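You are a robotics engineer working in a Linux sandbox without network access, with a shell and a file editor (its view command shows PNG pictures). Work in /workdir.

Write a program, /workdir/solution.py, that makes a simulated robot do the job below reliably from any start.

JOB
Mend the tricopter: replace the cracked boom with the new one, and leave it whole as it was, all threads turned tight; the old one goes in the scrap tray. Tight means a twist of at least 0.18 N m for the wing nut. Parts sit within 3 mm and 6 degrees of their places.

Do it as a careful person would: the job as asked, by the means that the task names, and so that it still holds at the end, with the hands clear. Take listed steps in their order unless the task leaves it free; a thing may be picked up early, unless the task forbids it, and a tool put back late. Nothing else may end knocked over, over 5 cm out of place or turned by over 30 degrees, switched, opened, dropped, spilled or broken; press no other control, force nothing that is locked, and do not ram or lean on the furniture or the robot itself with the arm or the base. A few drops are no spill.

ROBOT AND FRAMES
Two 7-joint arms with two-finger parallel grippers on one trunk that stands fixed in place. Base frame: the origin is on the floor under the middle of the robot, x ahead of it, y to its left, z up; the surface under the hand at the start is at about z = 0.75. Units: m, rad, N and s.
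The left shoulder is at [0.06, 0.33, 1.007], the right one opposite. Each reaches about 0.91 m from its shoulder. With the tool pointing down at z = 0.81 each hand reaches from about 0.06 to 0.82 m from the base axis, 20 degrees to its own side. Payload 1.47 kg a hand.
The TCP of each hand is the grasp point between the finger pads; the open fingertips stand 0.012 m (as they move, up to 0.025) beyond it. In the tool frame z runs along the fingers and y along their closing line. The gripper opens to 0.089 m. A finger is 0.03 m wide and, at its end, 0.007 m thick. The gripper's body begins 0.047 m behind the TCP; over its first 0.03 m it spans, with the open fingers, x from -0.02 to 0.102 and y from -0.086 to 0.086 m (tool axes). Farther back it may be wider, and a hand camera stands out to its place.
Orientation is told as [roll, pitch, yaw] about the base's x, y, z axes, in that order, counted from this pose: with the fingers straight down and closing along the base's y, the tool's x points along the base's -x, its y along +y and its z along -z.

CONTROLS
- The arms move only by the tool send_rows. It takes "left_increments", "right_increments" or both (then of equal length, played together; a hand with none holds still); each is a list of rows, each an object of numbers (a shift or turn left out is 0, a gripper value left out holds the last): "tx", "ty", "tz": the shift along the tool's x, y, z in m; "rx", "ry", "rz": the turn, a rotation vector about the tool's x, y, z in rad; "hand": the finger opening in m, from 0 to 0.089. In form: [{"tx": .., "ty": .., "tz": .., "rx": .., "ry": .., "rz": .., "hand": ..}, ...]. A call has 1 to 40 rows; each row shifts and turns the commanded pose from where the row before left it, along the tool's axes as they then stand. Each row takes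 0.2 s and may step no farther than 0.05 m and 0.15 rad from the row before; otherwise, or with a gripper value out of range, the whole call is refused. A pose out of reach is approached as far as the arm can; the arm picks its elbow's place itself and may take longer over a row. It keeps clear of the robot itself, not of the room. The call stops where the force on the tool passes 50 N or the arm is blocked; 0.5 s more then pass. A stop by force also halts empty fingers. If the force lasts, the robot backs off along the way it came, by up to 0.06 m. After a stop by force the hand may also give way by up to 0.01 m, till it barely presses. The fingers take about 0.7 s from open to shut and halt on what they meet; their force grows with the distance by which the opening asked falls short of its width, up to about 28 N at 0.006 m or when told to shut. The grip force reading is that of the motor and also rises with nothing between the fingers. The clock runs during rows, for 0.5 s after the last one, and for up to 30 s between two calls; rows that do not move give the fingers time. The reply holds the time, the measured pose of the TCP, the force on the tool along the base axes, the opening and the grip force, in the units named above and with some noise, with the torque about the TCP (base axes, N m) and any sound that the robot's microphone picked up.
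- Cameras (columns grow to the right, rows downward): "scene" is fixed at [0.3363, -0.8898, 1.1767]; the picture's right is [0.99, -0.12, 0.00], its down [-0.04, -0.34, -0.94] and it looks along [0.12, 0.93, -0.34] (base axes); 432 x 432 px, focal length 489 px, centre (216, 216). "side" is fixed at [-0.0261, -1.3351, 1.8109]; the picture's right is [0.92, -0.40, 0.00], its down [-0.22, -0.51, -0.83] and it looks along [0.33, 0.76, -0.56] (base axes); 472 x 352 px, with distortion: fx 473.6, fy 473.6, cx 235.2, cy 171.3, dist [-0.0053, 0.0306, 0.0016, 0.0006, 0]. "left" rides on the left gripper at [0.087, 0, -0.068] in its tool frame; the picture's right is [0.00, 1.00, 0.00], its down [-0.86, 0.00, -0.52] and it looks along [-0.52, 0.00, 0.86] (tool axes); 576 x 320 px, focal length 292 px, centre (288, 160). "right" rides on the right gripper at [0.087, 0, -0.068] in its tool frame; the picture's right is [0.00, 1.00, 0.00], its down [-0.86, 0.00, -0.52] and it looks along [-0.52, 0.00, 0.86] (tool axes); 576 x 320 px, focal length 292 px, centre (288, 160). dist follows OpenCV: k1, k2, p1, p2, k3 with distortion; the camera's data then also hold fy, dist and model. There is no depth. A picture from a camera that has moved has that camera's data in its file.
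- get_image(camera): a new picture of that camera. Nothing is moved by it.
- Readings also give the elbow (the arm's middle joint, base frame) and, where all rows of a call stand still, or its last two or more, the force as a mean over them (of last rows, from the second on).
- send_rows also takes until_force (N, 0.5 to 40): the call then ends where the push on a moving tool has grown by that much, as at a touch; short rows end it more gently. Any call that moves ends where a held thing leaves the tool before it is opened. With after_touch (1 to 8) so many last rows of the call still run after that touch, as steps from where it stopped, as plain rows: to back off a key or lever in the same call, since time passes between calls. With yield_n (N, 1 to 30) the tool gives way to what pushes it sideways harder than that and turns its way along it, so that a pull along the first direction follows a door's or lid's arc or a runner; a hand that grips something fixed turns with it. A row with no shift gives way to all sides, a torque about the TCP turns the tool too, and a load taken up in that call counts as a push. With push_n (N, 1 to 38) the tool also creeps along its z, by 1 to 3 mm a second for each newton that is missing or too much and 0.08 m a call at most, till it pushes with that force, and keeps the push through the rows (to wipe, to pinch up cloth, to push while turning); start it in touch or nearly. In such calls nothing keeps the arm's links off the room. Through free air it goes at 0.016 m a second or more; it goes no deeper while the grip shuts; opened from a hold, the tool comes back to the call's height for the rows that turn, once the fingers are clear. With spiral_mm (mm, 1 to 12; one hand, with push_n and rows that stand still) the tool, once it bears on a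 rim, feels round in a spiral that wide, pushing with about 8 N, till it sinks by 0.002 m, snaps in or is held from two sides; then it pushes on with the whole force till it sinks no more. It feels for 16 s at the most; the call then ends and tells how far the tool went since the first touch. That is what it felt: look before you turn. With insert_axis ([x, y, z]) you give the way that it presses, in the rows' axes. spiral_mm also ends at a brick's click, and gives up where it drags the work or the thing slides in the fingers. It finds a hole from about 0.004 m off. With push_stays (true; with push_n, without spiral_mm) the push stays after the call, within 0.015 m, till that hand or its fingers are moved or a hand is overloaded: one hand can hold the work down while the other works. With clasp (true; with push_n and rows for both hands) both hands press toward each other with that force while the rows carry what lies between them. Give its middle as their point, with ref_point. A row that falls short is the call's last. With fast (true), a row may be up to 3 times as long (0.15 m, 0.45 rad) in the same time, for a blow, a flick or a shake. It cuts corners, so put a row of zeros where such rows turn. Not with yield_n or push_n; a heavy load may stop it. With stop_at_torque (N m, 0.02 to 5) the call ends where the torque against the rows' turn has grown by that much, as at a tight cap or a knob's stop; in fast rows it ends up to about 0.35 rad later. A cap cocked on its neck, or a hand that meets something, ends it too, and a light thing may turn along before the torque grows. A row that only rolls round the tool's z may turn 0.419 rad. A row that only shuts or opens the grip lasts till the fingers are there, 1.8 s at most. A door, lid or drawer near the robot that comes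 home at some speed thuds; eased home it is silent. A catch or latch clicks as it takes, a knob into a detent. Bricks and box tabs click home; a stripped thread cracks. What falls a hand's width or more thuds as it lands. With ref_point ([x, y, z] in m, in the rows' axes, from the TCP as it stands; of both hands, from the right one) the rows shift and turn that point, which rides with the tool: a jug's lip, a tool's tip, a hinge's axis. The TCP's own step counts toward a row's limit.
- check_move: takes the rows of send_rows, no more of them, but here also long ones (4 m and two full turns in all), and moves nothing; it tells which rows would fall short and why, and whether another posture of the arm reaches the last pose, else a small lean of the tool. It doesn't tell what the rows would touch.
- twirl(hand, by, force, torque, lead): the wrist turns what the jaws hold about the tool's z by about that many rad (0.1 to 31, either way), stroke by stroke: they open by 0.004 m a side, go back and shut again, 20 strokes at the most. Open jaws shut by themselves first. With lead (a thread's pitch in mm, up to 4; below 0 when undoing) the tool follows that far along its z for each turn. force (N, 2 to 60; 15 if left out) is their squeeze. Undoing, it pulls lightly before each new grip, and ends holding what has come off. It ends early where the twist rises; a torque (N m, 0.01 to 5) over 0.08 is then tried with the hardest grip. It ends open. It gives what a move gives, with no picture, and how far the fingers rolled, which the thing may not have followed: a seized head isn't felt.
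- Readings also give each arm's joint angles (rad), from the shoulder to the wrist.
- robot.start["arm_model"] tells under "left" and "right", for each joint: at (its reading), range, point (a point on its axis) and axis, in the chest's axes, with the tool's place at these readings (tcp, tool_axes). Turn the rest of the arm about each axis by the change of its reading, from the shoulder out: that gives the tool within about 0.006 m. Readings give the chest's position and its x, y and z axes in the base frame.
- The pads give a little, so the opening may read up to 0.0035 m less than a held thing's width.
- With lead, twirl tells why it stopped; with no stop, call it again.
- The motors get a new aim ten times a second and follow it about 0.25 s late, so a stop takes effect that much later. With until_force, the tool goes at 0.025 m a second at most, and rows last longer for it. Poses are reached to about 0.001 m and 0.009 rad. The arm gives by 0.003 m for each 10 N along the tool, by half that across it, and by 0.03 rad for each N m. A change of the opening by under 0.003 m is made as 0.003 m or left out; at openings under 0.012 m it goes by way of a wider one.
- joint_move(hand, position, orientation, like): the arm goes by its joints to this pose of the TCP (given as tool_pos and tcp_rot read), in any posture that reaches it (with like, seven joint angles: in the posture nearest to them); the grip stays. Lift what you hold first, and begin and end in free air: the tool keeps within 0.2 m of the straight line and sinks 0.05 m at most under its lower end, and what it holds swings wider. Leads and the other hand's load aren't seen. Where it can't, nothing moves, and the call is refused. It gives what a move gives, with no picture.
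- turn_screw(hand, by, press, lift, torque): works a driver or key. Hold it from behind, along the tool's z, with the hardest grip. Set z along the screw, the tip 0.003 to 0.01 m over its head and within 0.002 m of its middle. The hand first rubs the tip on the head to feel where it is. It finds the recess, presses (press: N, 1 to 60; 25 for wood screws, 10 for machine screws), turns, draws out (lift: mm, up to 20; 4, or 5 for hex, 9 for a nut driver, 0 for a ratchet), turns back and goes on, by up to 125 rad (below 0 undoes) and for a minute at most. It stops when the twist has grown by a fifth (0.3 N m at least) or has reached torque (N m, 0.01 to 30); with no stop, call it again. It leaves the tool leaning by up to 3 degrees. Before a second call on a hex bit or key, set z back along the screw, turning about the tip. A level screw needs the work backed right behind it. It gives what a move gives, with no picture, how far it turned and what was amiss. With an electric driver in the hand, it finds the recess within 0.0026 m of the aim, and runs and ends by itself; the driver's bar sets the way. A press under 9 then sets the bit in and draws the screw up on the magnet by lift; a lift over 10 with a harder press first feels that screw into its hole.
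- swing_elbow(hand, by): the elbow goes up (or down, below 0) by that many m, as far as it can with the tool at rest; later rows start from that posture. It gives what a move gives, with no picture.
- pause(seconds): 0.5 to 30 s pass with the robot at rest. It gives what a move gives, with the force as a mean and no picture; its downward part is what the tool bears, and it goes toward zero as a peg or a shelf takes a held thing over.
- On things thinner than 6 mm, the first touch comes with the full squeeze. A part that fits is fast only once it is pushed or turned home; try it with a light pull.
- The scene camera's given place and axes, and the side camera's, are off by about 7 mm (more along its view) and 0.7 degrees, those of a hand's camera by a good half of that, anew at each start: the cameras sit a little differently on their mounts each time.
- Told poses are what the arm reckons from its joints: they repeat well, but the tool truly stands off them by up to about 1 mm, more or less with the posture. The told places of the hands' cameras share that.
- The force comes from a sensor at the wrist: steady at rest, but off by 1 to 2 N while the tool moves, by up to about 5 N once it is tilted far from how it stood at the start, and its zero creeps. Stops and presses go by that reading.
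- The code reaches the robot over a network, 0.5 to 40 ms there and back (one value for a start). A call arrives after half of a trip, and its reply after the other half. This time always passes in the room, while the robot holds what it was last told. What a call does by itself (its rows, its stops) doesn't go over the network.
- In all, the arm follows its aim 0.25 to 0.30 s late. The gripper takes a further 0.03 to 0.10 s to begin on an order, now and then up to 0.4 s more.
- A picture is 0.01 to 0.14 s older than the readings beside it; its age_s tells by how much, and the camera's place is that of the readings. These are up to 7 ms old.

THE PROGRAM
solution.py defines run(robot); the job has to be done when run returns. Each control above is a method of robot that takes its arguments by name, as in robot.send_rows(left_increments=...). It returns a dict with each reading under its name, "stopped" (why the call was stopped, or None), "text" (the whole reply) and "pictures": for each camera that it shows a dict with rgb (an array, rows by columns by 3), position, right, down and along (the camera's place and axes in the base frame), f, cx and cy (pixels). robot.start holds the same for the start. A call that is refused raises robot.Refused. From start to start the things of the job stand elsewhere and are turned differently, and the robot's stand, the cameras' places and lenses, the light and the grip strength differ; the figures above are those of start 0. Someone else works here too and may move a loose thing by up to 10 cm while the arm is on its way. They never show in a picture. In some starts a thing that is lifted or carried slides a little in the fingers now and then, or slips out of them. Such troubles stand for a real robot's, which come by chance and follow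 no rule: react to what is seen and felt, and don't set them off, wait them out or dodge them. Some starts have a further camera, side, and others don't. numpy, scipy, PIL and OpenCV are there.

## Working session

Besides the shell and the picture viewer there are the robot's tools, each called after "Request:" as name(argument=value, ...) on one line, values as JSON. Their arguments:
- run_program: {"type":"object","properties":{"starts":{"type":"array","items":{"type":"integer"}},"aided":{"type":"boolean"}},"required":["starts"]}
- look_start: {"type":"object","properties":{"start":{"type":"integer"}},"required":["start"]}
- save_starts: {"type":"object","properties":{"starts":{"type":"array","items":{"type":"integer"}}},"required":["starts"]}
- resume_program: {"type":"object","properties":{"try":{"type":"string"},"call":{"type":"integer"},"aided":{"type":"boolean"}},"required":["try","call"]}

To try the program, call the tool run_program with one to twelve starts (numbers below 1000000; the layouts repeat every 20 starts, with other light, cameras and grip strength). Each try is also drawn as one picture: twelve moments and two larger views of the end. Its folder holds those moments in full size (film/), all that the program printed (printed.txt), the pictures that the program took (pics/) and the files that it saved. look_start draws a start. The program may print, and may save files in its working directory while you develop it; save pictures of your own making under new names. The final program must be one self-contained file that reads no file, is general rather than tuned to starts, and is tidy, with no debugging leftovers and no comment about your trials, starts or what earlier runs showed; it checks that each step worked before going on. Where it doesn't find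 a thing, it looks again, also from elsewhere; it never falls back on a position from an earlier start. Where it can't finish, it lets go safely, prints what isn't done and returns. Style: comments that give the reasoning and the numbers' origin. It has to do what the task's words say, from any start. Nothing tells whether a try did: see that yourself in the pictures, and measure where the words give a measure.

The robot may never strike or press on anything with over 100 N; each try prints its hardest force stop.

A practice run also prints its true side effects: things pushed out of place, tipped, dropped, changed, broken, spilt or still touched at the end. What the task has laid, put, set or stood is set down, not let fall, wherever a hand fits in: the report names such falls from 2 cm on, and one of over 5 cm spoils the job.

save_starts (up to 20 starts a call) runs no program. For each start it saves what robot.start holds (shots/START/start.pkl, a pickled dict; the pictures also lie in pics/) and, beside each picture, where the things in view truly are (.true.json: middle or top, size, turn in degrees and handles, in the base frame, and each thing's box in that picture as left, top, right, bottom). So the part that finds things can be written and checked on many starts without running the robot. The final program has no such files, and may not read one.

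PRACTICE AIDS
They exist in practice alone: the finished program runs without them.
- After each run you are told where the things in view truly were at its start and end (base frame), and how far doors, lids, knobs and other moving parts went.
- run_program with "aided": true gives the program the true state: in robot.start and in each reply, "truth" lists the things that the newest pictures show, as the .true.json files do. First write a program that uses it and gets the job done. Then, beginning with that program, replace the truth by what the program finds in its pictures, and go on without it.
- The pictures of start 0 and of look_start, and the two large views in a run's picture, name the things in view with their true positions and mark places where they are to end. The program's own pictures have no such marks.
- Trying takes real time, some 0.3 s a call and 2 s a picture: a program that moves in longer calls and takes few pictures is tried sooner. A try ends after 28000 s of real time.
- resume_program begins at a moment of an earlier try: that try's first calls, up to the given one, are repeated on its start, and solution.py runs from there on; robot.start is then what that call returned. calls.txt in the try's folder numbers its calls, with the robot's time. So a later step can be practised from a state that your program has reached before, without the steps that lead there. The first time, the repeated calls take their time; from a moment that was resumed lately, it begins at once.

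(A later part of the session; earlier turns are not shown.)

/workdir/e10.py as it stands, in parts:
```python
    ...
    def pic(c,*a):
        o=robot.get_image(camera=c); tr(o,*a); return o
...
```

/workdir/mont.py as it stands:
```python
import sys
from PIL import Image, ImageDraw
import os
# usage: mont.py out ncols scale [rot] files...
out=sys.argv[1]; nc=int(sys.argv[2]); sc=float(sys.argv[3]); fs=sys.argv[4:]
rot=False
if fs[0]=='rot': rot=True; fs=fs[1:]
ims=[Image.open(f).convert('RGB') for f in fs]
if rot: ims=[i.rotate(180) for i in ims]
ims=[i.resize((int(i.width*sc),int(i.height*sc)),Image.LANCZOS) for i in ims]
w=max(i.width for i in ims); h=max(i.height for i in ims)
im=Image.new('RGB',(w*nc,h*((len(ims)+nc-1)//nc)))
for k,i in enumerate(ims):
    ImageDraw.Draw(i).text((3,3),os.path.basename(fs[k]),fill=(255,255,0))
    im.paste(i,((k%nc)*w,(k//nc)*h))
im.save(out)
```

```bash
cd /workdir && cat > lay.py <<'EOF'
import json,glob,math,numpy as np
def layout(n):
    T={}
    for f in sorted(glob.glob(f'/workdir/shots/{n}/pics/*.true.json')):
        for t in json.load(open(f)):
            T[(t['name'],tuple(t.get('centre',t.get('top',[0]))))]=t
    return list(T.values())
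if __name__=='__main__':
  for n in range(20):
    T=layout(n); g=lambda s:[t for t in T if t['name']==s]
    H=np.array(g('clamp disc')[0]['centre'][:2]); cr=g('cracked boom')[0]
    sp=[t for t in g('boom') if abs(np.linalg.norm(np.array(t['centre'][:2])-H)-0.0795)>0.005][0]
    tr=g('scrap tray')[0]; lf=g('leaflet')
    S=np.array([0.06,-0.33]); SL=np.array([0.06,0.33])
    p=np.array(sp['centre'][:2]); az=math.degrees(math.atan2(*(p-S)[::-1]))
    c=np.array(cr['centre'][:2]); t=np.array(tr['centre'][:2])
    s=f"{n:2d} H{H} phi{cr['yaw']:.0f} sp{p} d-az={(sp['yaw']-az+180)%360-180:.0f} dH={np.linalg.norm(p-H):.2f} | crL={np.linalg.norm(c-SL):.2f} trR={np.linalg.norm(t-S):.2f} trL={np.linalg.norm(t-SL):.2f} trH={np.linalg.norm(t-H):.2f}"
    for l in lf:
        q=np.array(l['centre'][:2]); a=math.radians(l['yaw']); u=np.array([math.cos(a),math.sin(a)])
        def d(x):
            k=np.clip((x-q)@u,-l['size'][0]/2,l['size'][0]/2); return np.linalg.norm(x-q-k*u)
        s+=f" lf{q} dH={d(H):.2f} dS={d(p):.2f} dT={d(t):.2f}"
    print(s)
  print(lf, set(t['name'] for n in range(20) for t in layout(n)))
EOF
python3 lay.py
```

```text
Traceback (most recent call last):
  File "/workdir/lay.py", line 10, in <module>
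    T=layout(n); g=lambda s:[t for t in T if t['name']==s]
  File "/workdir/lay.py", line 6, in layout
    T[(t['name'],tuple(t.get('centre',t.get('top',[0]))))]=t
       ~^^^^^^^^
TypeError: string indices must be integers, not 'str'
```

```bash
cd /workdir && python3 mont.py v/m.png 3 0.9 $(for n in 1 2 5 7 8 11 13 16 18; do ls shots/$n/pics/*right.png; done)
```

```text
(no output)
```

View /workdir/v/m.png

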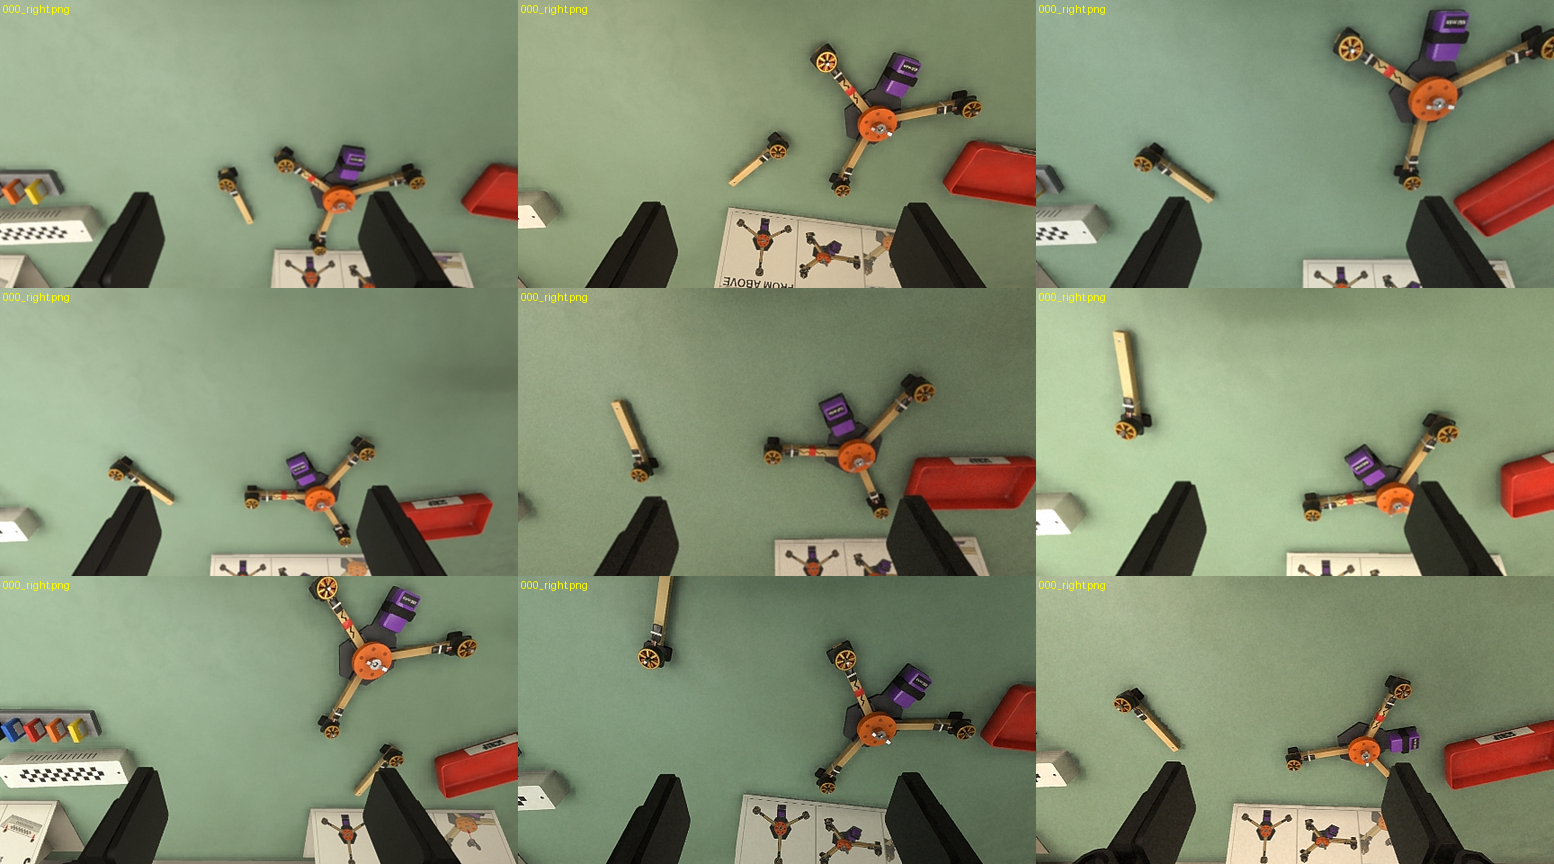

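```bash
cd /workdir && sed -i 's/for t in json.load(open(f)):/d=json.load(open(f)); d=d if isinstance(d,list) else d["things"]\n        for t in d:/' lay.py && python3 lay.py
```

```text
 0 H[ 0.44  -0.042] phi-140 sp[ 0.51  -0.319] d-az=37 dH=0.29 | crL=0.53 trR=0.73 trL=0.59 trH=0.26 lf[0.85  0.128] dH=0.43 dS=0.44 dT=0.22
 1 H[ 0.679 -0.203] phi-129 sp[ 0.685 -0.387] d-az=-156 dH=0.18 | crL=0.82 trR=0.78 trL=0.65 trH=0.35
 2 H[ 0.504 -0.074] phi-137 sp[ 0.585 -0.264] d-az=128 dH=0.21 | crL=0.60 trR=0.75 trL=0.57 trH=0.28
 3 H[ 0.539 -0.161] phi-132 sp[ 0.641 -0.018] d-az=126 dH=0.18 | crL=0.70 trR=0.88 trL=0.68 trH=0.45
 4 H[ 0.561 -0.156] phi-174 sp[ 0.673 -0.412] d-az=121 dH=0.28 | crL=0.65 trR=0.65 trL=0.51 trH=0.28
 5 H[ 0.457 -0.039] phi-120 sp[ 0.591 -0.405] d-az=-131 dH=0.39 | crL=0.57 trR=0.74 trL=0.58 trH=0.26
 6 H[ 0.58  -0.247] phi-172 sp[ 0.695 -0.467] d-az=140 dH=0.25 | crL=0.74 trR=0.59 trL=0.50 trH=0.34 lf[ 0.903 -0.104] dH=0.31 dS=0.24 dT=0.43
 7 H[0.669 0.03 ] phi-90 sp[ 0.638 -0.307] d-az=-142 dH=0.34 | crL=0.72 trR=0.91 trL=0.68 trH=0.26
 8 H[ 0.579 -0.073] phi-93 sp[ 0.555 -0.423] d-az=16 dH=0.35 | crL=0.71 trR=0.75 trL=0.62 trH=0.22
 9 H[0.465 0.   ] phi-63 sp[ 0.699 -0.203] d-az=-16 dH=0.31 | crL=0.60 trR=0.85 trL=0.61 trH=0.33
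10 H[ 0.643 -0.208] phi-149 sp[ 0.597 -0.444] d-az=146 dH=0.24 | crL=0.77 trR=0.70 trL=0.63 trH=0.28
11 H[ 0.705 -0.089] phi-78 sp[ 0.521 -0.454] d-az=4 dH=0.41 | crL=0.83 trR=0.79 trL=0.62 trH=0.27
12 H[ 0.592 -0.067] phi-58 sp[ 0.379 -0.285] d-az=-29 dH=0.30 | crL=0.74 trR=0.64 trL=0.42 trH=0.28
13 H[ 0.427 -0.091] phi-140 sp[ 0.664 -0.027] d-az=130 dH=0.25 | crL=0.56 trR=0.78 trL=0.59 trH=0.36
14 H[ 0.601 -0.187] phi-152 sp[ 0.601 -0.395] d-az=-7 dH=0.21 | crL=0.73 trR=0.77 trL=0.60 trH=0.37
15 H[ 0.502 -0.115] phi-59 sp[ 0.681 -0.014] d-az=4 dH=0.21 | crL=0.70 trR=0.66 trL=0.44 trH=0.29
16 H[ 0.564 -0.024] phi-150 sp[ 0.399 -0.321] d-az=-22 dH=0.34 | crL=0.59 trR=0.78 trL=0.50 trH=0.29
17 H[ 0.508 -0.081] phi-95 sp[ 0.662 -0.209] d-az=34 dH=0.20 | crL=0.66 trR=0.71 trL=0.55 trH=0.25
18 H[0.593 0.049] phi162 sp[ 0.541 -0.334] d-az=-152 dH=0.39 | crL=0.52 trR=0.85 trL=0.55 trH=0.27
19 H[ 0.5   -0.203] phi-129 sp[ 0.65  -0.357] d-az=-32 dH=0.21 | crL=0.71 trR=0.68 trL=0.70 trH=0.25
[] {'wing nut', 'boom', 'clamp disc', 'scrap tray', 'receiver card', 'cracked boom', 'tri scrap', 'tricopter hub', 'leaflet'}
```

```bash
cd /workdir && cat > rect.py <<'EOF'
import numpy as np,cv2,pickle,math
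def rectify(pic,z,x0,x1,y0,y1,res):
    xs=np.arange(x1,x0,-res); ys=np.arange(y1,y0,-res)
    X,Y=np.meshgrid(xs,ys,indexing='ij')
    P=np.stack([X,Y,np.full_like(X,z)],-1)-np.array(pic['position'])
    d=P@np.array(pic['along']); d=np.where(d>0.01,d,np.nan)
    u=pic['cx']+pic['f']*(P@np.array(pic['right']))/d; v=pic['cy']+pic['f']*(P@np.array(pic['down']))/d
    return cv2.remap(np.asarray(pic['rgb']),np.nan_to_num(u,nan=-9).astype('f4'),np.nan_to_num(v,nan=-9).astype('f4'),cv2.INTER_LINEAR)
if __name__=='__main__':
    ims=[]
    for n in range(20):
        s=pickle.load(open(f'shots/{n}/start.pkl','rb'))
        a=rectify(s['pictures']['right'],0.75,0.2,1.0,-0.7,0.5,0.004); b=rectify(s['pictures']['left'],0.75,0.2,1.0,-0.7,0.5,0.004)
        im=np.where((a.max(2)>b.max(2)-40)[...,None]&(a.max(2)>45)[...,None],a,b).copy()
        for x in (0.7,0.8,0.9): cv2.line(im,(0,int((1-x)/0.004)),(300,int((1-x)/0.004)),(0,0,255),1)
        cv2.putText(im,str(n),(3,190),0,0.5,(255,255,0))
        ims.append(im[:200,:300])
    cv2.imwrite('v/m.png',np.vstack([np.hstack(ims[i*5:i*5+5]) for i in range(4)])[...,::-1])
EOF
python3 rect.py; python3 -c "
from lay import *
for n in range(20):
    for t in layout(n):
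        if t['name']=='leaflet': print(n,t)
"
```

```text
0 {'name': 'leaflet', 'centre': [0.85, 0.128, 0.883], 'size': [0.42, 0.193, 0.265], 'yaw': -81.0, 'tilt': 0, 'foot_top_z': [0.75, 1.015], 'box': [236, 78, 333, 186]}
6 {'name': 'leaflet', 'centre': [0.903, -0.104, 0.883], 'size': [0.42, 0.193, 0.265], 'yaw': -96.0, 'tilt': 0, 'foot_top_z': [0.75, 1.015], 'box': [313, 52, 425, 240]}
```

View /workdir/v/m.png

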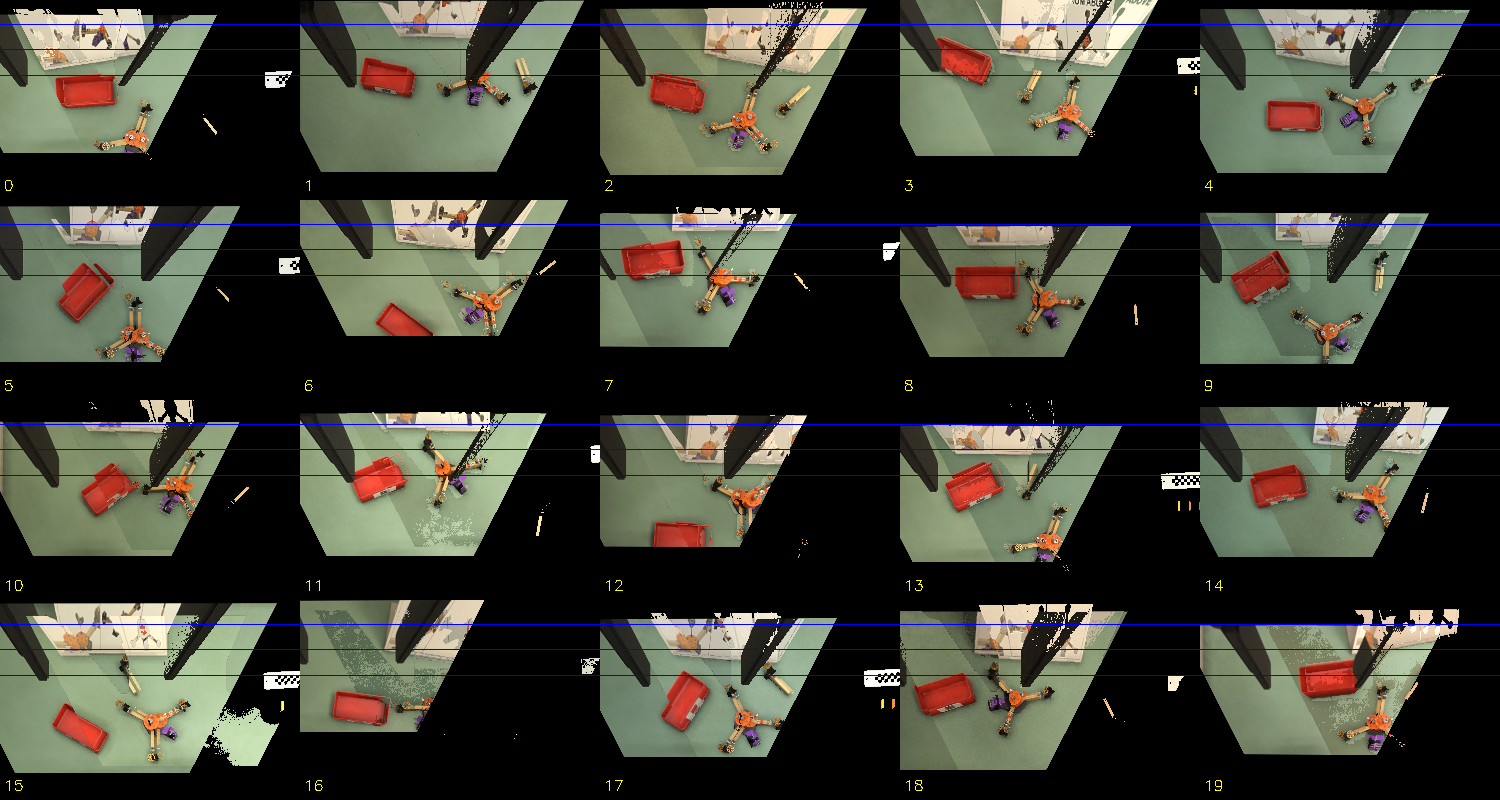

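```bash
cd /workdir && python3 mont.py v/m.png 3 1.1 shots/13/pics/*scene.png shots/3/pics/*scene.png shots/15/pics/*side.png
```

```text
(no output)
```

View /workdir/v/m.png

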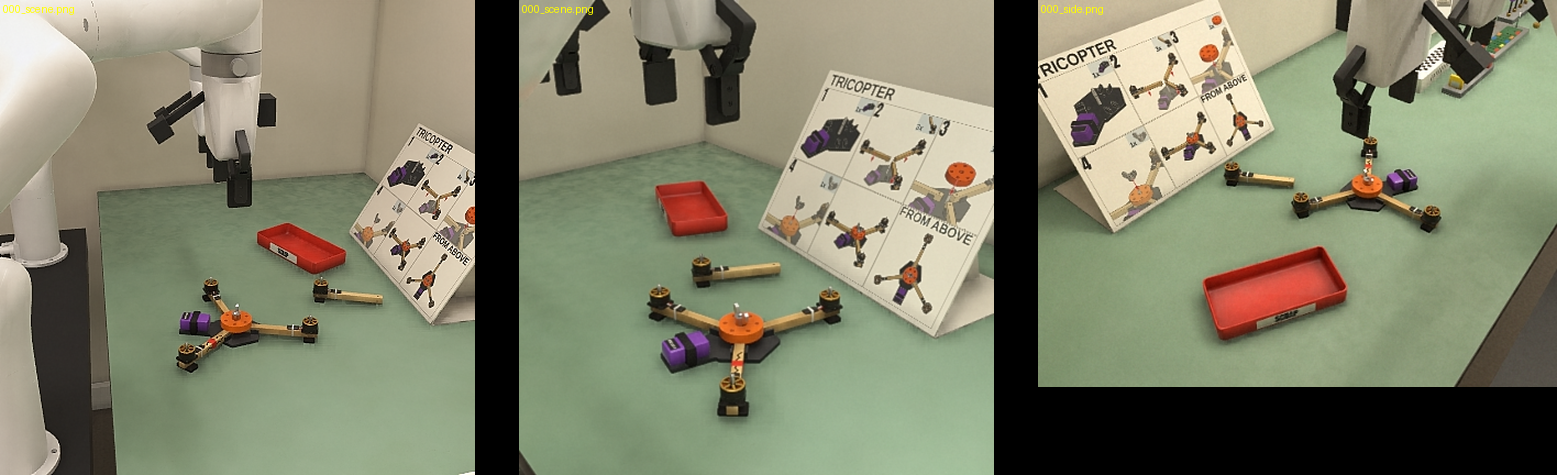

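```bash
cd /workdir && ls runs/007_start0/pics/*right.png | wc -l; python3 mont.py v/m.png 3 0.9 $(ls runs/007_start0/pics/*right.png | awk 'NR%2==1' | head -12)
```

```text
24
```

View /workdir/v/m.png

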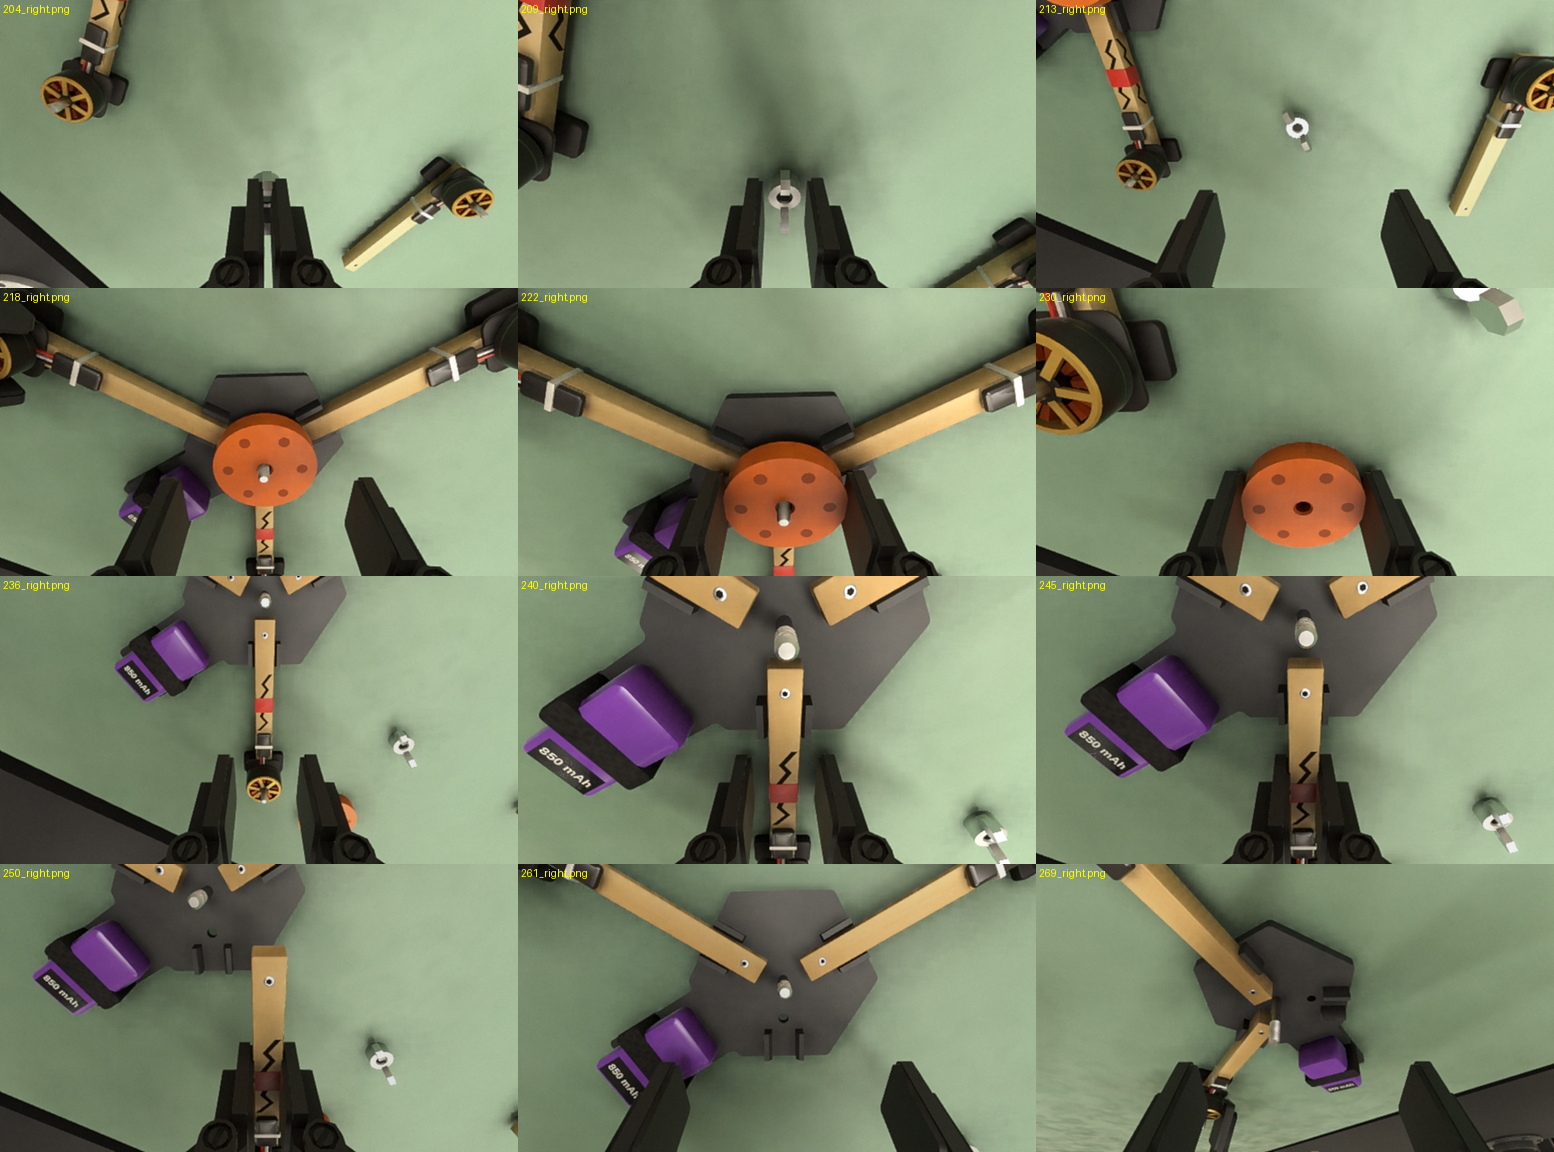

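```bash
cd /workdir && cat > m1.py <<'EOF'
import math
import numpy as np
from scipy.spatial.transform import Rotation
np.set_printoptions(suppress=True,linewidth=200,precision=4)
FLIP = np.diag([-1.0, 1.0, -1.0])
UP = np.array([0.0, 0.0, 1.0])
class Trouble(Exception): pass
def wrap(a, period=2*math.pi): return (a + period/2) % period - period/2
def heading(a): return np.array([math.cos(a), math.sin(a), 0.0])
def at(p, z): return np.array([p[0], p[1], z], float)
def attitude(rpy): return Rotation.from_euler('xyz', rpy).as_matrix() @ FLIP
def angles(R): return Rotation.from_matrix(R @ FLIP).as_euler('xyz')
def apart(a, b): return math.hypot(a[0]-b[0], a[1]-b[1])
class Arm:
    def __init__(self, robot, side):
        self.robot, self.side = robot, side
        self.sign = 1 if side == 'left' else -1
        self.shoulder = np.array([0.06, 0.33*self.sign, 1.007])
        self.read(robot.start); self.sync()
    def read(self, reply):
        s = self.side; self.reply=reply
        self.p = np.array(reply[s+'_tool_pos']); self.R = attitude(reply[s+'_tcp_rot'])
        self.force = np.array(reply.get(s+'_mean force', reply[s+'_wrist_force']))
        self.twist = reply[s+'_wrist_torque'][2]
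        self.gap = reply[s+'_finger_gap']; self.q7 = reply[s+'_joint angles'][6]
    def sync(self): self.aim, self.aim_R = self.p.copy(), self.R.copy()
    @property
    def yaw(self): return angles(self.R)[2]
    def bearing(self, p): return math.atan2(p[1]-self.shoulder[1], p[0]-self.shoulder[0])
    def wrist(self, p, yaw): return wrap(self.sign*(yaw-self.bearing(p)) - math.pi + 0.2)
    def yaw_for(self, p, q7): return self.bearing(p) + self.sign*(q7 + math.pi - 0.2)
    def rows(self, p, rpy, step, gap=None):
        e0 = angles(self.aim_R); de = np.array(rpy, float) - e0
        now = self.q7 + wrap(self.wrist(self.aim, e0[2]) - self.q7)
        de[2] = wrap(de[2])
        swing = self.bearing(p) - self.bearing(self.aim)
        end = now + self.sign*(de[2]-swing)
        if abs(de[2]) > 0.05 or abs(swing) > 0.05:
            de[2] += self.sign*(wrap(end)-end)
        shift = np.array(p, float) - self.aim
        roll_only = np.linalg.norm(shift) < 1e-9 and np.abs(de[:2]).max() < 1e-9
        n = max(1, math.ceil(max(np.linalg.norm(shift)/step, np.linalg.norm(de)/(0.4 if roll_only else 0.14))))
        rows, R = [], self.aim_R
        for i in range(n):
            nxt = attitude(e0 + de*(i+1)/n)
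            row = dict(zip(('tx','ty','tz','rx','ry','rz'), map(float, [*(R.T@shift/n), *Rotation.from_matrix(R.T@nxt).as_rotvec()])))
            if gap is not None: row['hand'] = float(gap)
            rows.append(row); R = nxt
        return rows
    def send(self, rows, **how):
        reply = self.robot.send_rows(**{self.side+'_increments': rows}, **how)
        self.read(reply)
        for r in rows:
            self.aim = self.aim + self.aim_R @ [r.get(k, 0) for k in ('tx','ty','tz')]
            self.aim_R = self.aim_R @ Rotation.from_rotvec([r.get(k, 0) for k in ('rx','ry','rz')]).as_matrix()
        if reply['stopped'] or 'push_n' in how: self.sync()
        snd=[l for l in reply['text'].split('\n') if 'sound' in l or 'heard' in l]
        if snd: print('SOUND',snd)
        if np.linalg.norm(self.p-self.aim) > 0.006 or Rotation.from_matrix(self.aim_R.T@self.R).magnitude() > 0.06:
            print('short',self.p,self.aim,angles(self.R),angles(self.aim_R),self.q7); self.sync()
            raise Trouble('fell short')
        return reply['stopped']
    def move(self, p, yaw=None, gap=None, step=0.04, exact=False, **how):
        rpy = [0, 0, angles(self.aim_R)[2] if yaw is None else yaw]
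        rows = self.rows(p, rpy, step, gap)
        for i in range(0, len(rows), 40):
            stop = self.send(rows[i:i+40], **how)
            if stop: return stop
        if exact and (np.abs(self.p-p).max() > 0.0007 or np.abs(wrap(angles(self.R)-rpy)).max() > 0.008):
            self.sync(); return self.move(p, rpy[2], step=step)
    def grip(self, gap): return self.send([dict(hand=float(gap))])
    def look(self): return self.robot.get_image(camera=self.side)
    def log(self,tag):
        print(f"{tag} {self.side[0]} t={self.reply['time']} p={self.p} yaw={self.yaw:.3f} F={self.force} T={self.twist} gap={self.gap} dq7={wrap(self.q7-self.wrist(self.p,self.yaw)):.2f} q7={self.q7}")
EOF
cat > p1.py <<'EOF'
def run(robot):
    R=Arm(robot,'right'); L=Arm(robot,'left')
    W={}
    import json
    rec=[]
    def upd(o,tag='',arm=None):
        T=o['truth']
        seen={}
        for t in T:
            if 'centre' not in t: continue
            n=t['name']; c=np.array(t['centre'])
            if n=='boom':
                if 'spare' not in W:
                    if 'clamp disc' in W and abs(apart(c,W['clamp disc'][0])-0.0795)>0.01: n='spare'
                    else: continue
                else:
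                    if any(apart(c,H()+0.0795*heading(phi()+k*2*math.pi/3))<0.012 for k in (1,2)): continue
                    n='spare'
            if n=='tricopter hub': n='hub'
            if n in W and arm is None and apart(W[n][0],c)>0.004: print('MOVED',n,W[n][0],c,round(math.degrees(W[n][1])),t['yaw'],tag)
            W[n]=seen[n]=(c,math.radians(t['yaw']),t['tilt'])
        return seen
    def pic(A,tag,held=None):
        o=A.look(); 
        s=upd(o,tag,A if held else None)
        rec.append(dict(tag=tag,side=A.side,p=A.p.tolist(),R=A.R.tolist(),gap=A.gap,truth=o['truth'],pos=list(map(float,o['pictures'][A.side]['position']))))
        json.dump(rec,open('rec.json','w'))
        if held:
            if held in s:
                c,y,t=s[held]; print(' ',tag,held,'in hand',(A.R.T@(c-A.p)*1000).round(1),round(math.degrees(wrap(y-A.yaw))),t,'gap',A.gap)
            else: print(' ',tag,held,'not seen gap',A.gap)
        return s
    def H(): c,y,_=W['hub']; return at(c,0)+0.02975*heading(y+math.pi/2)
    def phi(): return W['hub'][1]-math.pi/6
    for i in range(2): upd(robot.start)
    def chk(stop,tag):
        if stop: print('STOP',tag,stop[:90])
        if stop and 'left the tool' in stop: raise Trouble('dropped')
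    def view(A,target,yaw,z,back=0.03,gap=None):
        chk(A.move(at(np.array(target)+back*heading(yaw),z),yaw,gap=gap),'view')
    def spot(avoid,near,arms,clear,want):
        best=None
        for x in np.arange(0.3,0.72,0.01):
            for y in np.arange(-0.45,0.3,0.01):
                p=np.array([x,y,0])
                if any(apart(p,a.shoulder)>0.68 or apart(p,a.shoulder)<0.25 for a in arms): continue
                if min(apart(p,q)-r for q,r in avoid)<clear: continue
                c=apart(p,near)
                if best is None or c<best[0]: best=(c,p)
        return best[1]
    def obstacles():
        o=[(H(),0.05),(H()+0.07*heading(phi()-math.pi/3),0.035)]
        for k in range(3): o+=[(H()+r*heading(phi()+k*2*math.pi/3),0.02+0.03*(k==0)) for r in (0.06,0.09,0.13)]
        for n in ('spare','cracked boom'):
            if n in W: o+=[(W[n][0]+r*heading(W[n][1]),0.04) for r in (-0.06,0,0.055)]
        o+=[(W['scrap tray'][0]+r*heading(W['scrap tray'][1]),0.07) for r in (-0.05,0,0.05)]
        o+=[(W['clamp disc'][0],0.03),(W['wing nut'][0],0.03)]
        return o
    def goto(A,p,yaw,z,gap=None):
        if A.p[2]<z-0.002: chk(A.move(at(A.aim,z)),'rise')
        chk(A.move(at(p,z),yaw,gap=gap,exact=True),'goto')
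    def put(A,p,yaw,zc,z,name,open_):
        pic(A,'grip',name)
        chk(A.move(at(A.aim,zc),step=0.01),'lift'); pic(A,'lift',name)
        chk(A.move(at(p,zc),yaw,exact=True,step=0.03),'carry'); pic(A,'carry',name)
        chk(A.move(at(p,z+0.008),step=0.01),'lower'); 
        s=A.move(at(p,z-0.004),step=0.001,until_force=2); A.log('down '+str(bool(s))); pic(A,'down',name)
        A.grip(open_); chk(A.move(at(A.aim,0.86),step=0.02),'leave'); pic(A,'left',name)
    try:
        L.move([0.33,0.36,1.02],L.yaw_for([0.33,0.36],-2.0)); pic(L,'survey')
        for q in ([0.5,-0.3],[0.55,0.0]):
            R.move(at(q,1.03),R.yaw_for(q,-2.3)); pic(R,'survey'); R.log('survey')
        upd(robot.get_image(camera='scene'))
        h=H()
        for q7,z in ((-2.2,0.9),(-2.2,0.84),(-0.7,0.84),(0.8,0.84),(2.2,0.84),(2.2,0.9)):
            R.move(at(h,z),R.yaw_for(h,q7)); pic(R,'cal'); 
        R.log('cal')
        h=at(W['wing nut'][0],0); y=W['wing nut'][1]; y0=R.yaw_for(h,-math.pi/2); y=y0+wrap(y-y0,math.pi)
        goto(R,h,y,0.85,gap=0.045); pic(R,'nut')
        h=at(W['wing nut'][0],0)
        R.move(at(h,0.817),exact=True); R.grip(0); R.log('pinch')
        R.send([{}]*4,push_n=18); R.send([dict(rz=-0.1)]*8,push_n=18); y=R.yaw; R.log('loose')
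        R.grip(0.045); R.move(at(R.aim,0.845)); pic(R,'nut'); h=at(W['wing nut'][0],0)
        y0=R.yaw_for(h,math.pi/2); y=y0+wrap(y-y0,math.pi); R.move(at(h,0.845),y)
        z=0.817
        for k in range(20):
            R.move(at(h,z),y,exact=True); R.grip(0)
            R.send([dict(rz=-math.pi/8,tz=-0.0005/8)]*8); z+=0.0005
            if k>=9:
                R.send([{}]*3); f0=R.force[2]
                s=R.move(at(h,z+0.004),step=0.001,until_force=1.2); R.send([{}]*3); print('pull',k,f0,R.force[2],bool(s),round(R.p[2]-z,4))
                if not s: break
                R.move(at(h,z))
            R.grip(0.045); R.send([dict(rz=math.pi/8)]*8)
        pn=spot(obstacles(),H(),[R],0.04,None)
        put(R,pn,R.yaw_for(pn,0),0.842,0.7875,'wing nut',0.04)
        yd=phi()+math.pi
        if abs(R.wrist(H(),yd))>2.0: yd=phi()
        goto(R,H(),yd,0.86,gap=0.075); pic(R,'disc'); rel=W['clamp disc'][1]-W['hub'][1]
        R.move(at(W['clamp disc'][0],0.793),exact=True,step=0.02); R.grip(0.045)
        pd=spot(obstacles(),H(),[R],0.05,None)
        put(R,pd,yd,0.828,0.775,'clamp disc',0.075)
        def pick_boom(A,name,yaw=None):
            c,y,_=W[name]; g=c-0.0075*heading(y); ty=y if abs(A.wrist(g,y))<2.8 else y+math.pi
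            goto(A,g,ty,0.86,gap=0.04); pic(A,'boom'); A.log('hover')
            c,y2,_=W[name]; g=c-0.0075*heading(y2); ty+=wrap(y2-y)
            A.move(at(g,0.83),ty,exact=True); pic(A,'boom')
            c,y3,_=W[name]; g=c-0.0075*heading(y3); ty+=wrap(y3-y2)
            A.move(at(g,0.83),ty,exact=True)
            A.move(at(g,0.779),step=0.015); A.grip(0)
            return wrap(ty-y3)
        def to_tray(A):
            c,y,_=W['scrap tray']; y0=A.yaw_for(c,0); put(A,c,y0+wrap(y-y0,math.pi),0.84,0.783,'cracked boom',0.035)
        pick_boom(R,'cracked boom')
        if apart(W['scrap tray'][0],R.shoulder)<0.70: to_tray(R)
        else:
            pr=spot(obstacles(),H()+0.2*heading(phi()),[R,L],0.09,None); 
            y=max(np.arange(0,6.3,0.2),key=lambda a:-max(abs(R.wrist(pr,a)),abs(L.wrist(pr,a))))
            put(R,pr,y,0.83,0.779,'cracked boom',0.04)
            R.move(at(R.aim,0.95)); R.move([0.35,-0.36,1.0],R.yaw_for([0.35,-0.36],0))
            pick_boom(L,'cracked boom'); to_tray(L)
            L.move(at(L.aim,0.95)); L.move([0.33,0.36,1.02],L.yaw_for([0.33,0.36],0))
        goto(R,H()+0.04*heading(phi()),phi(),0.87); pic(R,'slot')
        off=pick_boom(R,'spare')
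        pic(R,'grip','spare'); chk(R.move(at(R.aim,0.835),step=0.01),'lift'); pic(R,'lift','spare')
        g=H()+0.072*heading(phi())
        chk(R.move(at(g,0.835),phi()+off,step=0.03,exact=True),'carry'); s=pic(R,'carry','spare')
        chk(R.move(at(g,0.80),step=0.01),'carry'); s=pic(R,'carry','spare')
        g=H()+0.0795*heading(phi())+at(R.p-W['spare'][0],0)
        put(R,g,phi()+off,0.80,0.779,'spare',0.035)
        goto(R,H()+0.03*heading(phi()),phi(),0.86); pic(R,'slot')
        c,y,_=W['clamp disc']; goto(R,c,yd,0.86,gap=0.075); pic(R,'disc')
        c,y,_=W['clamp disc']; R.move(at(c,0.82),exact=True); pic(R,'disc'); c,y,_=W['clamp disc']; R.move(at(c,0.82),exact=True)
        R.move(at(c,0.775),step=0.015); R.grip(0.045)
        put(R,H(),yd+wrap(W['hub'][1]+rel-y,math.pi/3),0.828,0.793,'clamp disc',0.075)
        c,y,_=W['wing nut']; y0=R.yaw_for(c,0); y=y0+wrap(y-y0,math.pi); goto(R,c,y,0.86,gap=0.04); pic(R,'pnut')
        c,y,_=W['wing nut']; y=y0+wrap(y-y0,math.pi); R.move(at(c,0.82),y,exact=True); pic(R,'pnut'); c,y,_=W['wing nut']; R.move(at(c,0.82),exact=True)
        R.move(at(c,0.787),step=0.015); R.grip(0); pic(R,'grip','wing nut')
        chk(R.move(at(R.aim,0.842),step=0.01),'lift'); pic(R,'lift','wing nut')
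        h=at(W['clamp disc'][0],0); y=R.yaw_for(h,-math.pi/2)
        chk(R.move(at(h,0.842),y,exact=True),'carry'); pic(R,'carry','wing nut')
        R.move(at(h,0.831),exact=True); s=R.move(at(h,0.818),step=0.001,until_force=2); R.log('touch'); pic(R,'touch','wing nut')
        z=R.p[2]; h=at(R.p,0)
        for k in range(20):
            s=R.send([dict(rz=math.pi/8,tz=0.0005/8)]*8,stop_at_torque=0.1) if k<10 else R.send([dict(rz=math.pi/24)]*24,push_n=20,stop_at_torque=0.26); z-=0.0005
            if s or k>=10: R.log('turn %d %s'%(k,bool(s)))
            if k<2:
                R.send([{}]*3); f0=R.force[2]
                s2=R.move(at(h,z+0.004),step=0.001,until_force=1.2); R.send([{}]*3); print('pull',k,f0,R.force[2],bool(s2),round(R.p[2]-z,4))
                R.move(at(h,z))
                if not s2: pic(R,'notin','wing nut'); raise Trouble('not in')
            if s and k>=10: break
            yy=R.yaw; R.grip(0.045); y=R.yaw_for(h,-math.pi/2); h=at(R.p,0) if k>=10 else h; R.move(at(h,max(z,0.817)),y+wrap(yy-y,math.pi),exact=True); R.grip(0)
        R.grip(0.045); R.move(at(R.aim,0.86)); pic(R,'end'); R.move(at(R.aim,0.95)); pic(R,'end')
        print('DONE')
    except Trouble as e:
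        print('TROUBLE',e); 
        for A in (R,L):
            if A.p[2]<0.9: pic(A,'trouble'); A.move(at(A.aim,0.9)); s=pic(A,'trouble'); print({k:(v[0],round(math.degrees(v[1])),v[2]) for k,v in s.items()})
EOF
cat m1.py p1.py > solution.py
```

```text
(no output)
```

Request:
run_program(starts=[1], aided=true)

```text
start 1: the program ran to its end; ended at 42 s after 32 calls; force stops 0; side effects: none; picture: runs/013_start1/film.png
truly, at the start (base frame, m): tricopter hub middle [0.65, -0.198, 0.769], turned -99.0 degrees; boom middle [0.685, -0.387, 0.774], turned -161.0 degrees; boom middle [0.758, -0.215, 0.774], turned -9.0 degrees; boom middle [0.651, -0.129, 0.774], turned 111.0 degrees; clamp disc middle [0.679, -0.203, 0.774], turned -99.0 degrees; wing nut middle [0.679, -0.203, 0.791], turned -99.0 degrees; cracked boom middle [0.629, -0.265, 0.774], turned -129.0 degrees; tri scrap top [0.68, 0.149, 0.754], turned -101.0 degrees; scrap tray middle [0.68, 0.149, 0.765], turned -101.0 degrees
truly, at the end (base frame, m): tricopter hub middle [0.653, -0.198, 0.769], turned -99.0 degrees; boom middle [0.685, -0.387, 0.774], turned -161.0 degrees; boom middle [0.761, -0.215, 0.774], turned -9.0 degrees; boom middle [0.654, -0.129, 0.774], turned 111.0 degrees; clamp disc middle [0.683, -0.203, 0.774], turned -99.0 degrees; wing nut middle [0.682, -0.203, 0.791], turned -53.0 degrees; cracked boom middle [0.632, -0.265, 0.774], turned -129.0 degrees; tri scrap top [0.68, 0.149, 0.754], turned -101.0 degrees; leaflet middle [0.947, -0.106, 0.883], turned -92.0 degrees; scrap tray middle [0.68, 0.149, 0.765], turned -101.0 degrees
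survey r t=11.7 p=[ 0.4992 -0.3003  1.0309] yaw=-0.574 F=[-0.1  0.2  0.2] T=0.0 gap=0.0887 dq7=-0.24 q7=-2.536
survey r t=14.1 p=[ 0.549  -0.      1.0301] yaw=-0.051 F=[-0.1  0.3 -0.2] T=0.0 gap=0.0887 dq7=-0.05 q7=-2.342
cal r t=24.3 p=[ 0.6779 -0.2025  0.8996] yaw=1.349 F=[-0.3  0.  -0.3] T=0.0 gap=0.0887 dq7=-0.35 q7=1.847
pinch r t=33.9 p=[ 0.6798 -0.2033  0.8176] yaw=-1.726 F=[-0.39  0.33  0.11] T=-0.02 gap=0.004 dq7=-0.13 q7=-1.148
loose r t=37.5 p=[ 0.6822 -0.2031  0.8174] yaw=-0.930 F=[-5.  -1.5 16.7] T=-0.03 gap=0.004 dq7=-0.06 q7=-1.873
short [ 0.6801 -0.203   0.8314] [ 0.6822 -0.2031  0.845 ] [-0.007  0.    -0.93 ] [ 0.    0.   -0.93] -1.874
TROUBLE fell short
MOVED clamp disc [ 0.679 -0.203  0.774] [ 0.683 -0.203  0.774] -99 -99.0 trouble
{'hub': (array([ 0.653, -0.198,  0.769]), -99, 0), 'spare': (array([ 0.685, -0.387,  0.774]), -161, 0), 'clamp disc': (array([ 0.683, -0.203,  0.774]), -99, 0), 'wing nut': (array([ 0.682, -0.203,  0.791]), -53, 0), 'cracked boom': (array([ 0.632, -0.265,  0.774]), -129, 0), 'leaflet': (array([ 0.947, -0.106,  0.883]), -92, 0), 'scrap tray': (array([0.68 , 0.149, 0.765]), -101, 0)}
```

```bash
cd /workdir && python3 - <<'EOF'
s=open('p1.py').read()
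s=s.replace("y=R.yaw; R.log('loose')","y=R.yaw; R.log('loose'); print(R.reply['text'].split('chest axes')[-1][50:]); R.send([{}]*8,push_n=1); R.log('relax')")
s=s.replace("            if s and k>=10: break","            if k>=10 and not s: R.send([{}]*8,push_n=1)\n            if s and k>=10: break")
open('p1.py','w').write(s)
EOF
cat m1.py p1.py > solution.py
```

```text
(no output)
```

Request:
run_program(starts=[1], aided=true)

```text
start 1: the program ran to its end; ended at 299 s after 258 calls; force stops 0; side effects: tri nut is still touched; picture: runs/014_start1/film.png
truly, at the start (base frame, m): tricopter hub middle [0.65, -0.198, 0.769], turned -99.0 degrees; boom middle [0.685, -0.387, 0.774], turned -161.0 degrees; boom middle [0.758, -0.215, 0.774], turned -9.0 degrees; boom middle [0.651, -0.129, 0.774], turned 111.0 degrees; clamp disc middle [0.679, -0.203, 0.774], turned -99.0 degrees; wing nut middle [0.679, -0.203, 0.791], turned -99.0 degrees; cracked boom middle [0.629, -0.265, 0.774], turned -129.0 degrees; tri scrap top [0.68, 0.149, 0.754], turned -101.0 degrees; scrap tray middle [0.68, 0.149, 0.765], turned -101.0 degrees
truly, at the end (base frame, m): tricopter hub middle [0.653, -0.197, 0.848], turned -96.0 degrees; boom middle [0.634, -0.268, 0.844], turned -124.0 degrees; boom middle [0.765, -0.207, 0.848], turned -4.0 degrees; boom middle [0.646, -0.125, 0.846], turned 116.0 degrees; clamp disc middle [0.682, -0.2, 0.859], turned -95.0 degrees; wing nut middle [0.681, -0.2, 0.876], turned 113.0 degrees; cracked boom middle [0.681, 0.157, 0.778], turned 79.0 degrees; tri scrap top [0.68, 0.149, 0.754], turned -101.0 degrees; leaflet middle [0.947, -0.106, 0.883], turned -92.0 degrees; scrap tray middle [0.68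, 0.149, 0.765], turned -101.0 degrees
6.7 p=[ 0.4109 -0.2511  0.8588] yaw=2.793 F=[ 0.1 -0.3 -0.1] T=0.0 gap=0.0405 dq7=-0.08 q7=0.799
  grip cracked boom in hand [-7.2  0.4  5.2] 0 0 gap 0.012
  lift cracked boom in hand [-7.8  0.2  5.6] 0 0 gap 0.012
  carry cracked boom in hand [-6.8 -0.2  4.7] 0 0 gap 0.012
down True l t=224.1 p=[0.6801 0.1504 0.7835] yaw=1.384 F=[ 0.3 -0.4 -0.2] T=0.0 gap=0.012 dq7=0.03 q7=-1.244
  down cracked boom in hand [-7.7  0.5  5.4] 0 0 gap 0.012
  left cracked boom in hand [-6.9  0.8 82.1] 0 0 gap 0.0348
hover r t=238.4 p=[ 0.6925 -0.3845  0.8598] yaw=-2.812 F=[ 0.1  0.1 -0.4] T=0.01 gap=0.04 dq7=-0.29 q7=-0.504
  grip spare in hand [-7.7  0.3  5.3] 0 0 gap 0.012
  lift spare in hand [-7.2  0.3  4.8] 0 0 gap 0.012
  carry spare in hand [-8.   0.4  4.9] 0 1 gap 0.012
  carry spare in hand [-7.8  0.5  5.6] 0 1 gap 0.012
  grip spare in hand [-7.8  0.5  5.6] 0 1 gap 0.012
  lift spare in hand [-7.7  0.6  5.5] 0 1 gap 0.012
  carry spare in hand [-7.8  0.5  5.5] 0 1 gap 0.012
down True r t=256.1 p=[ 0.6419 -0.2618  0.7832] yaw=-2.130 F=[ 0.7 -0.4 -0.8] T=0.0 gap=0.012 dq7=-0.23 q7=-0.925
  down spare in hand [-7.3 -0.   5.2] 0 1 gap 0.012
  left spare in hand [-7.4 -0.  85.8] -1 0 gap 0.0348
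MOVED clamp disc [ 0.53  -0.23   0.756] [ 0.514 -0.179  0.756] -91 -91.0 disc
  grip clamp disc in hand [ 0.6  0.2 18.8] 31 0 gap 0.056
  lift clamp disc in hand [ 0.7  0.7 18.9] 31 0 gap 0.056
  carry clamp disc in hand [ 0.9 -0.1 19.5] 31 0 gap 0.056
down True r t=274.9 p=[ 0.6799 -0.2011  0.7931] yaw=-2.143 F=[ 0.6 -0.3  0.1] T=0.0 gap=0.056 dq7=-0.21 q7=-0.805
  down clamp disc in hand [ 0.6  0.8 19.1] 31 1 gap 0.056
  left clamp disc in hand [ 2.5  0.7 86. ] 31 0 gap 0.0745
  grip wing nut in hand [-0.3 -0.2 26.1] 0 0 gap 0.004
  lift wing nut in hand [-0.5  0.7 26.2] 0 0 gap 0.004
  carry wing nut in hand [-0.3 -0.2 26.1] 0 0 gap 0.004
touch r t=290.8 p=[ 0.6807 -0.2002  0.8229] yaw=-1.167 F=[ 0.  -0.6 -1.1] T=0.0 gap=0.004 dq7=-0.13 q7=-1.702
  touch wing nut in hand [-0.8  0.1 25.9] 0 0 gap 0.004
pull 0 -2.47 -2.95 False 0.0042
  notin wing nut in hand [-0.8  0.1 26.2] 0 0 gap 0.004
TROUBLE not in
{'hub': (array([ 0.653, -0.197,  0.848]), -96, 1), 'spare': (array([ 0.634, -0.268,  0.844]), -124, 12), 'clamp disc': (array([ 0.682, -0.2  ,  0.859]), -95, 1), 'wing nut': (array([ 0.681, -0.2  ,  0.876]), 113, 1), 'cracked boom': (array([0.681, 0.157, 0.778]), 79, 0), 'leaflet': (array([ 0.947, -0.106,  0.883]), -92, 0), 'scrap tray': (array([0.68 , 0.149, 0.765]), -101, 0)}
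```

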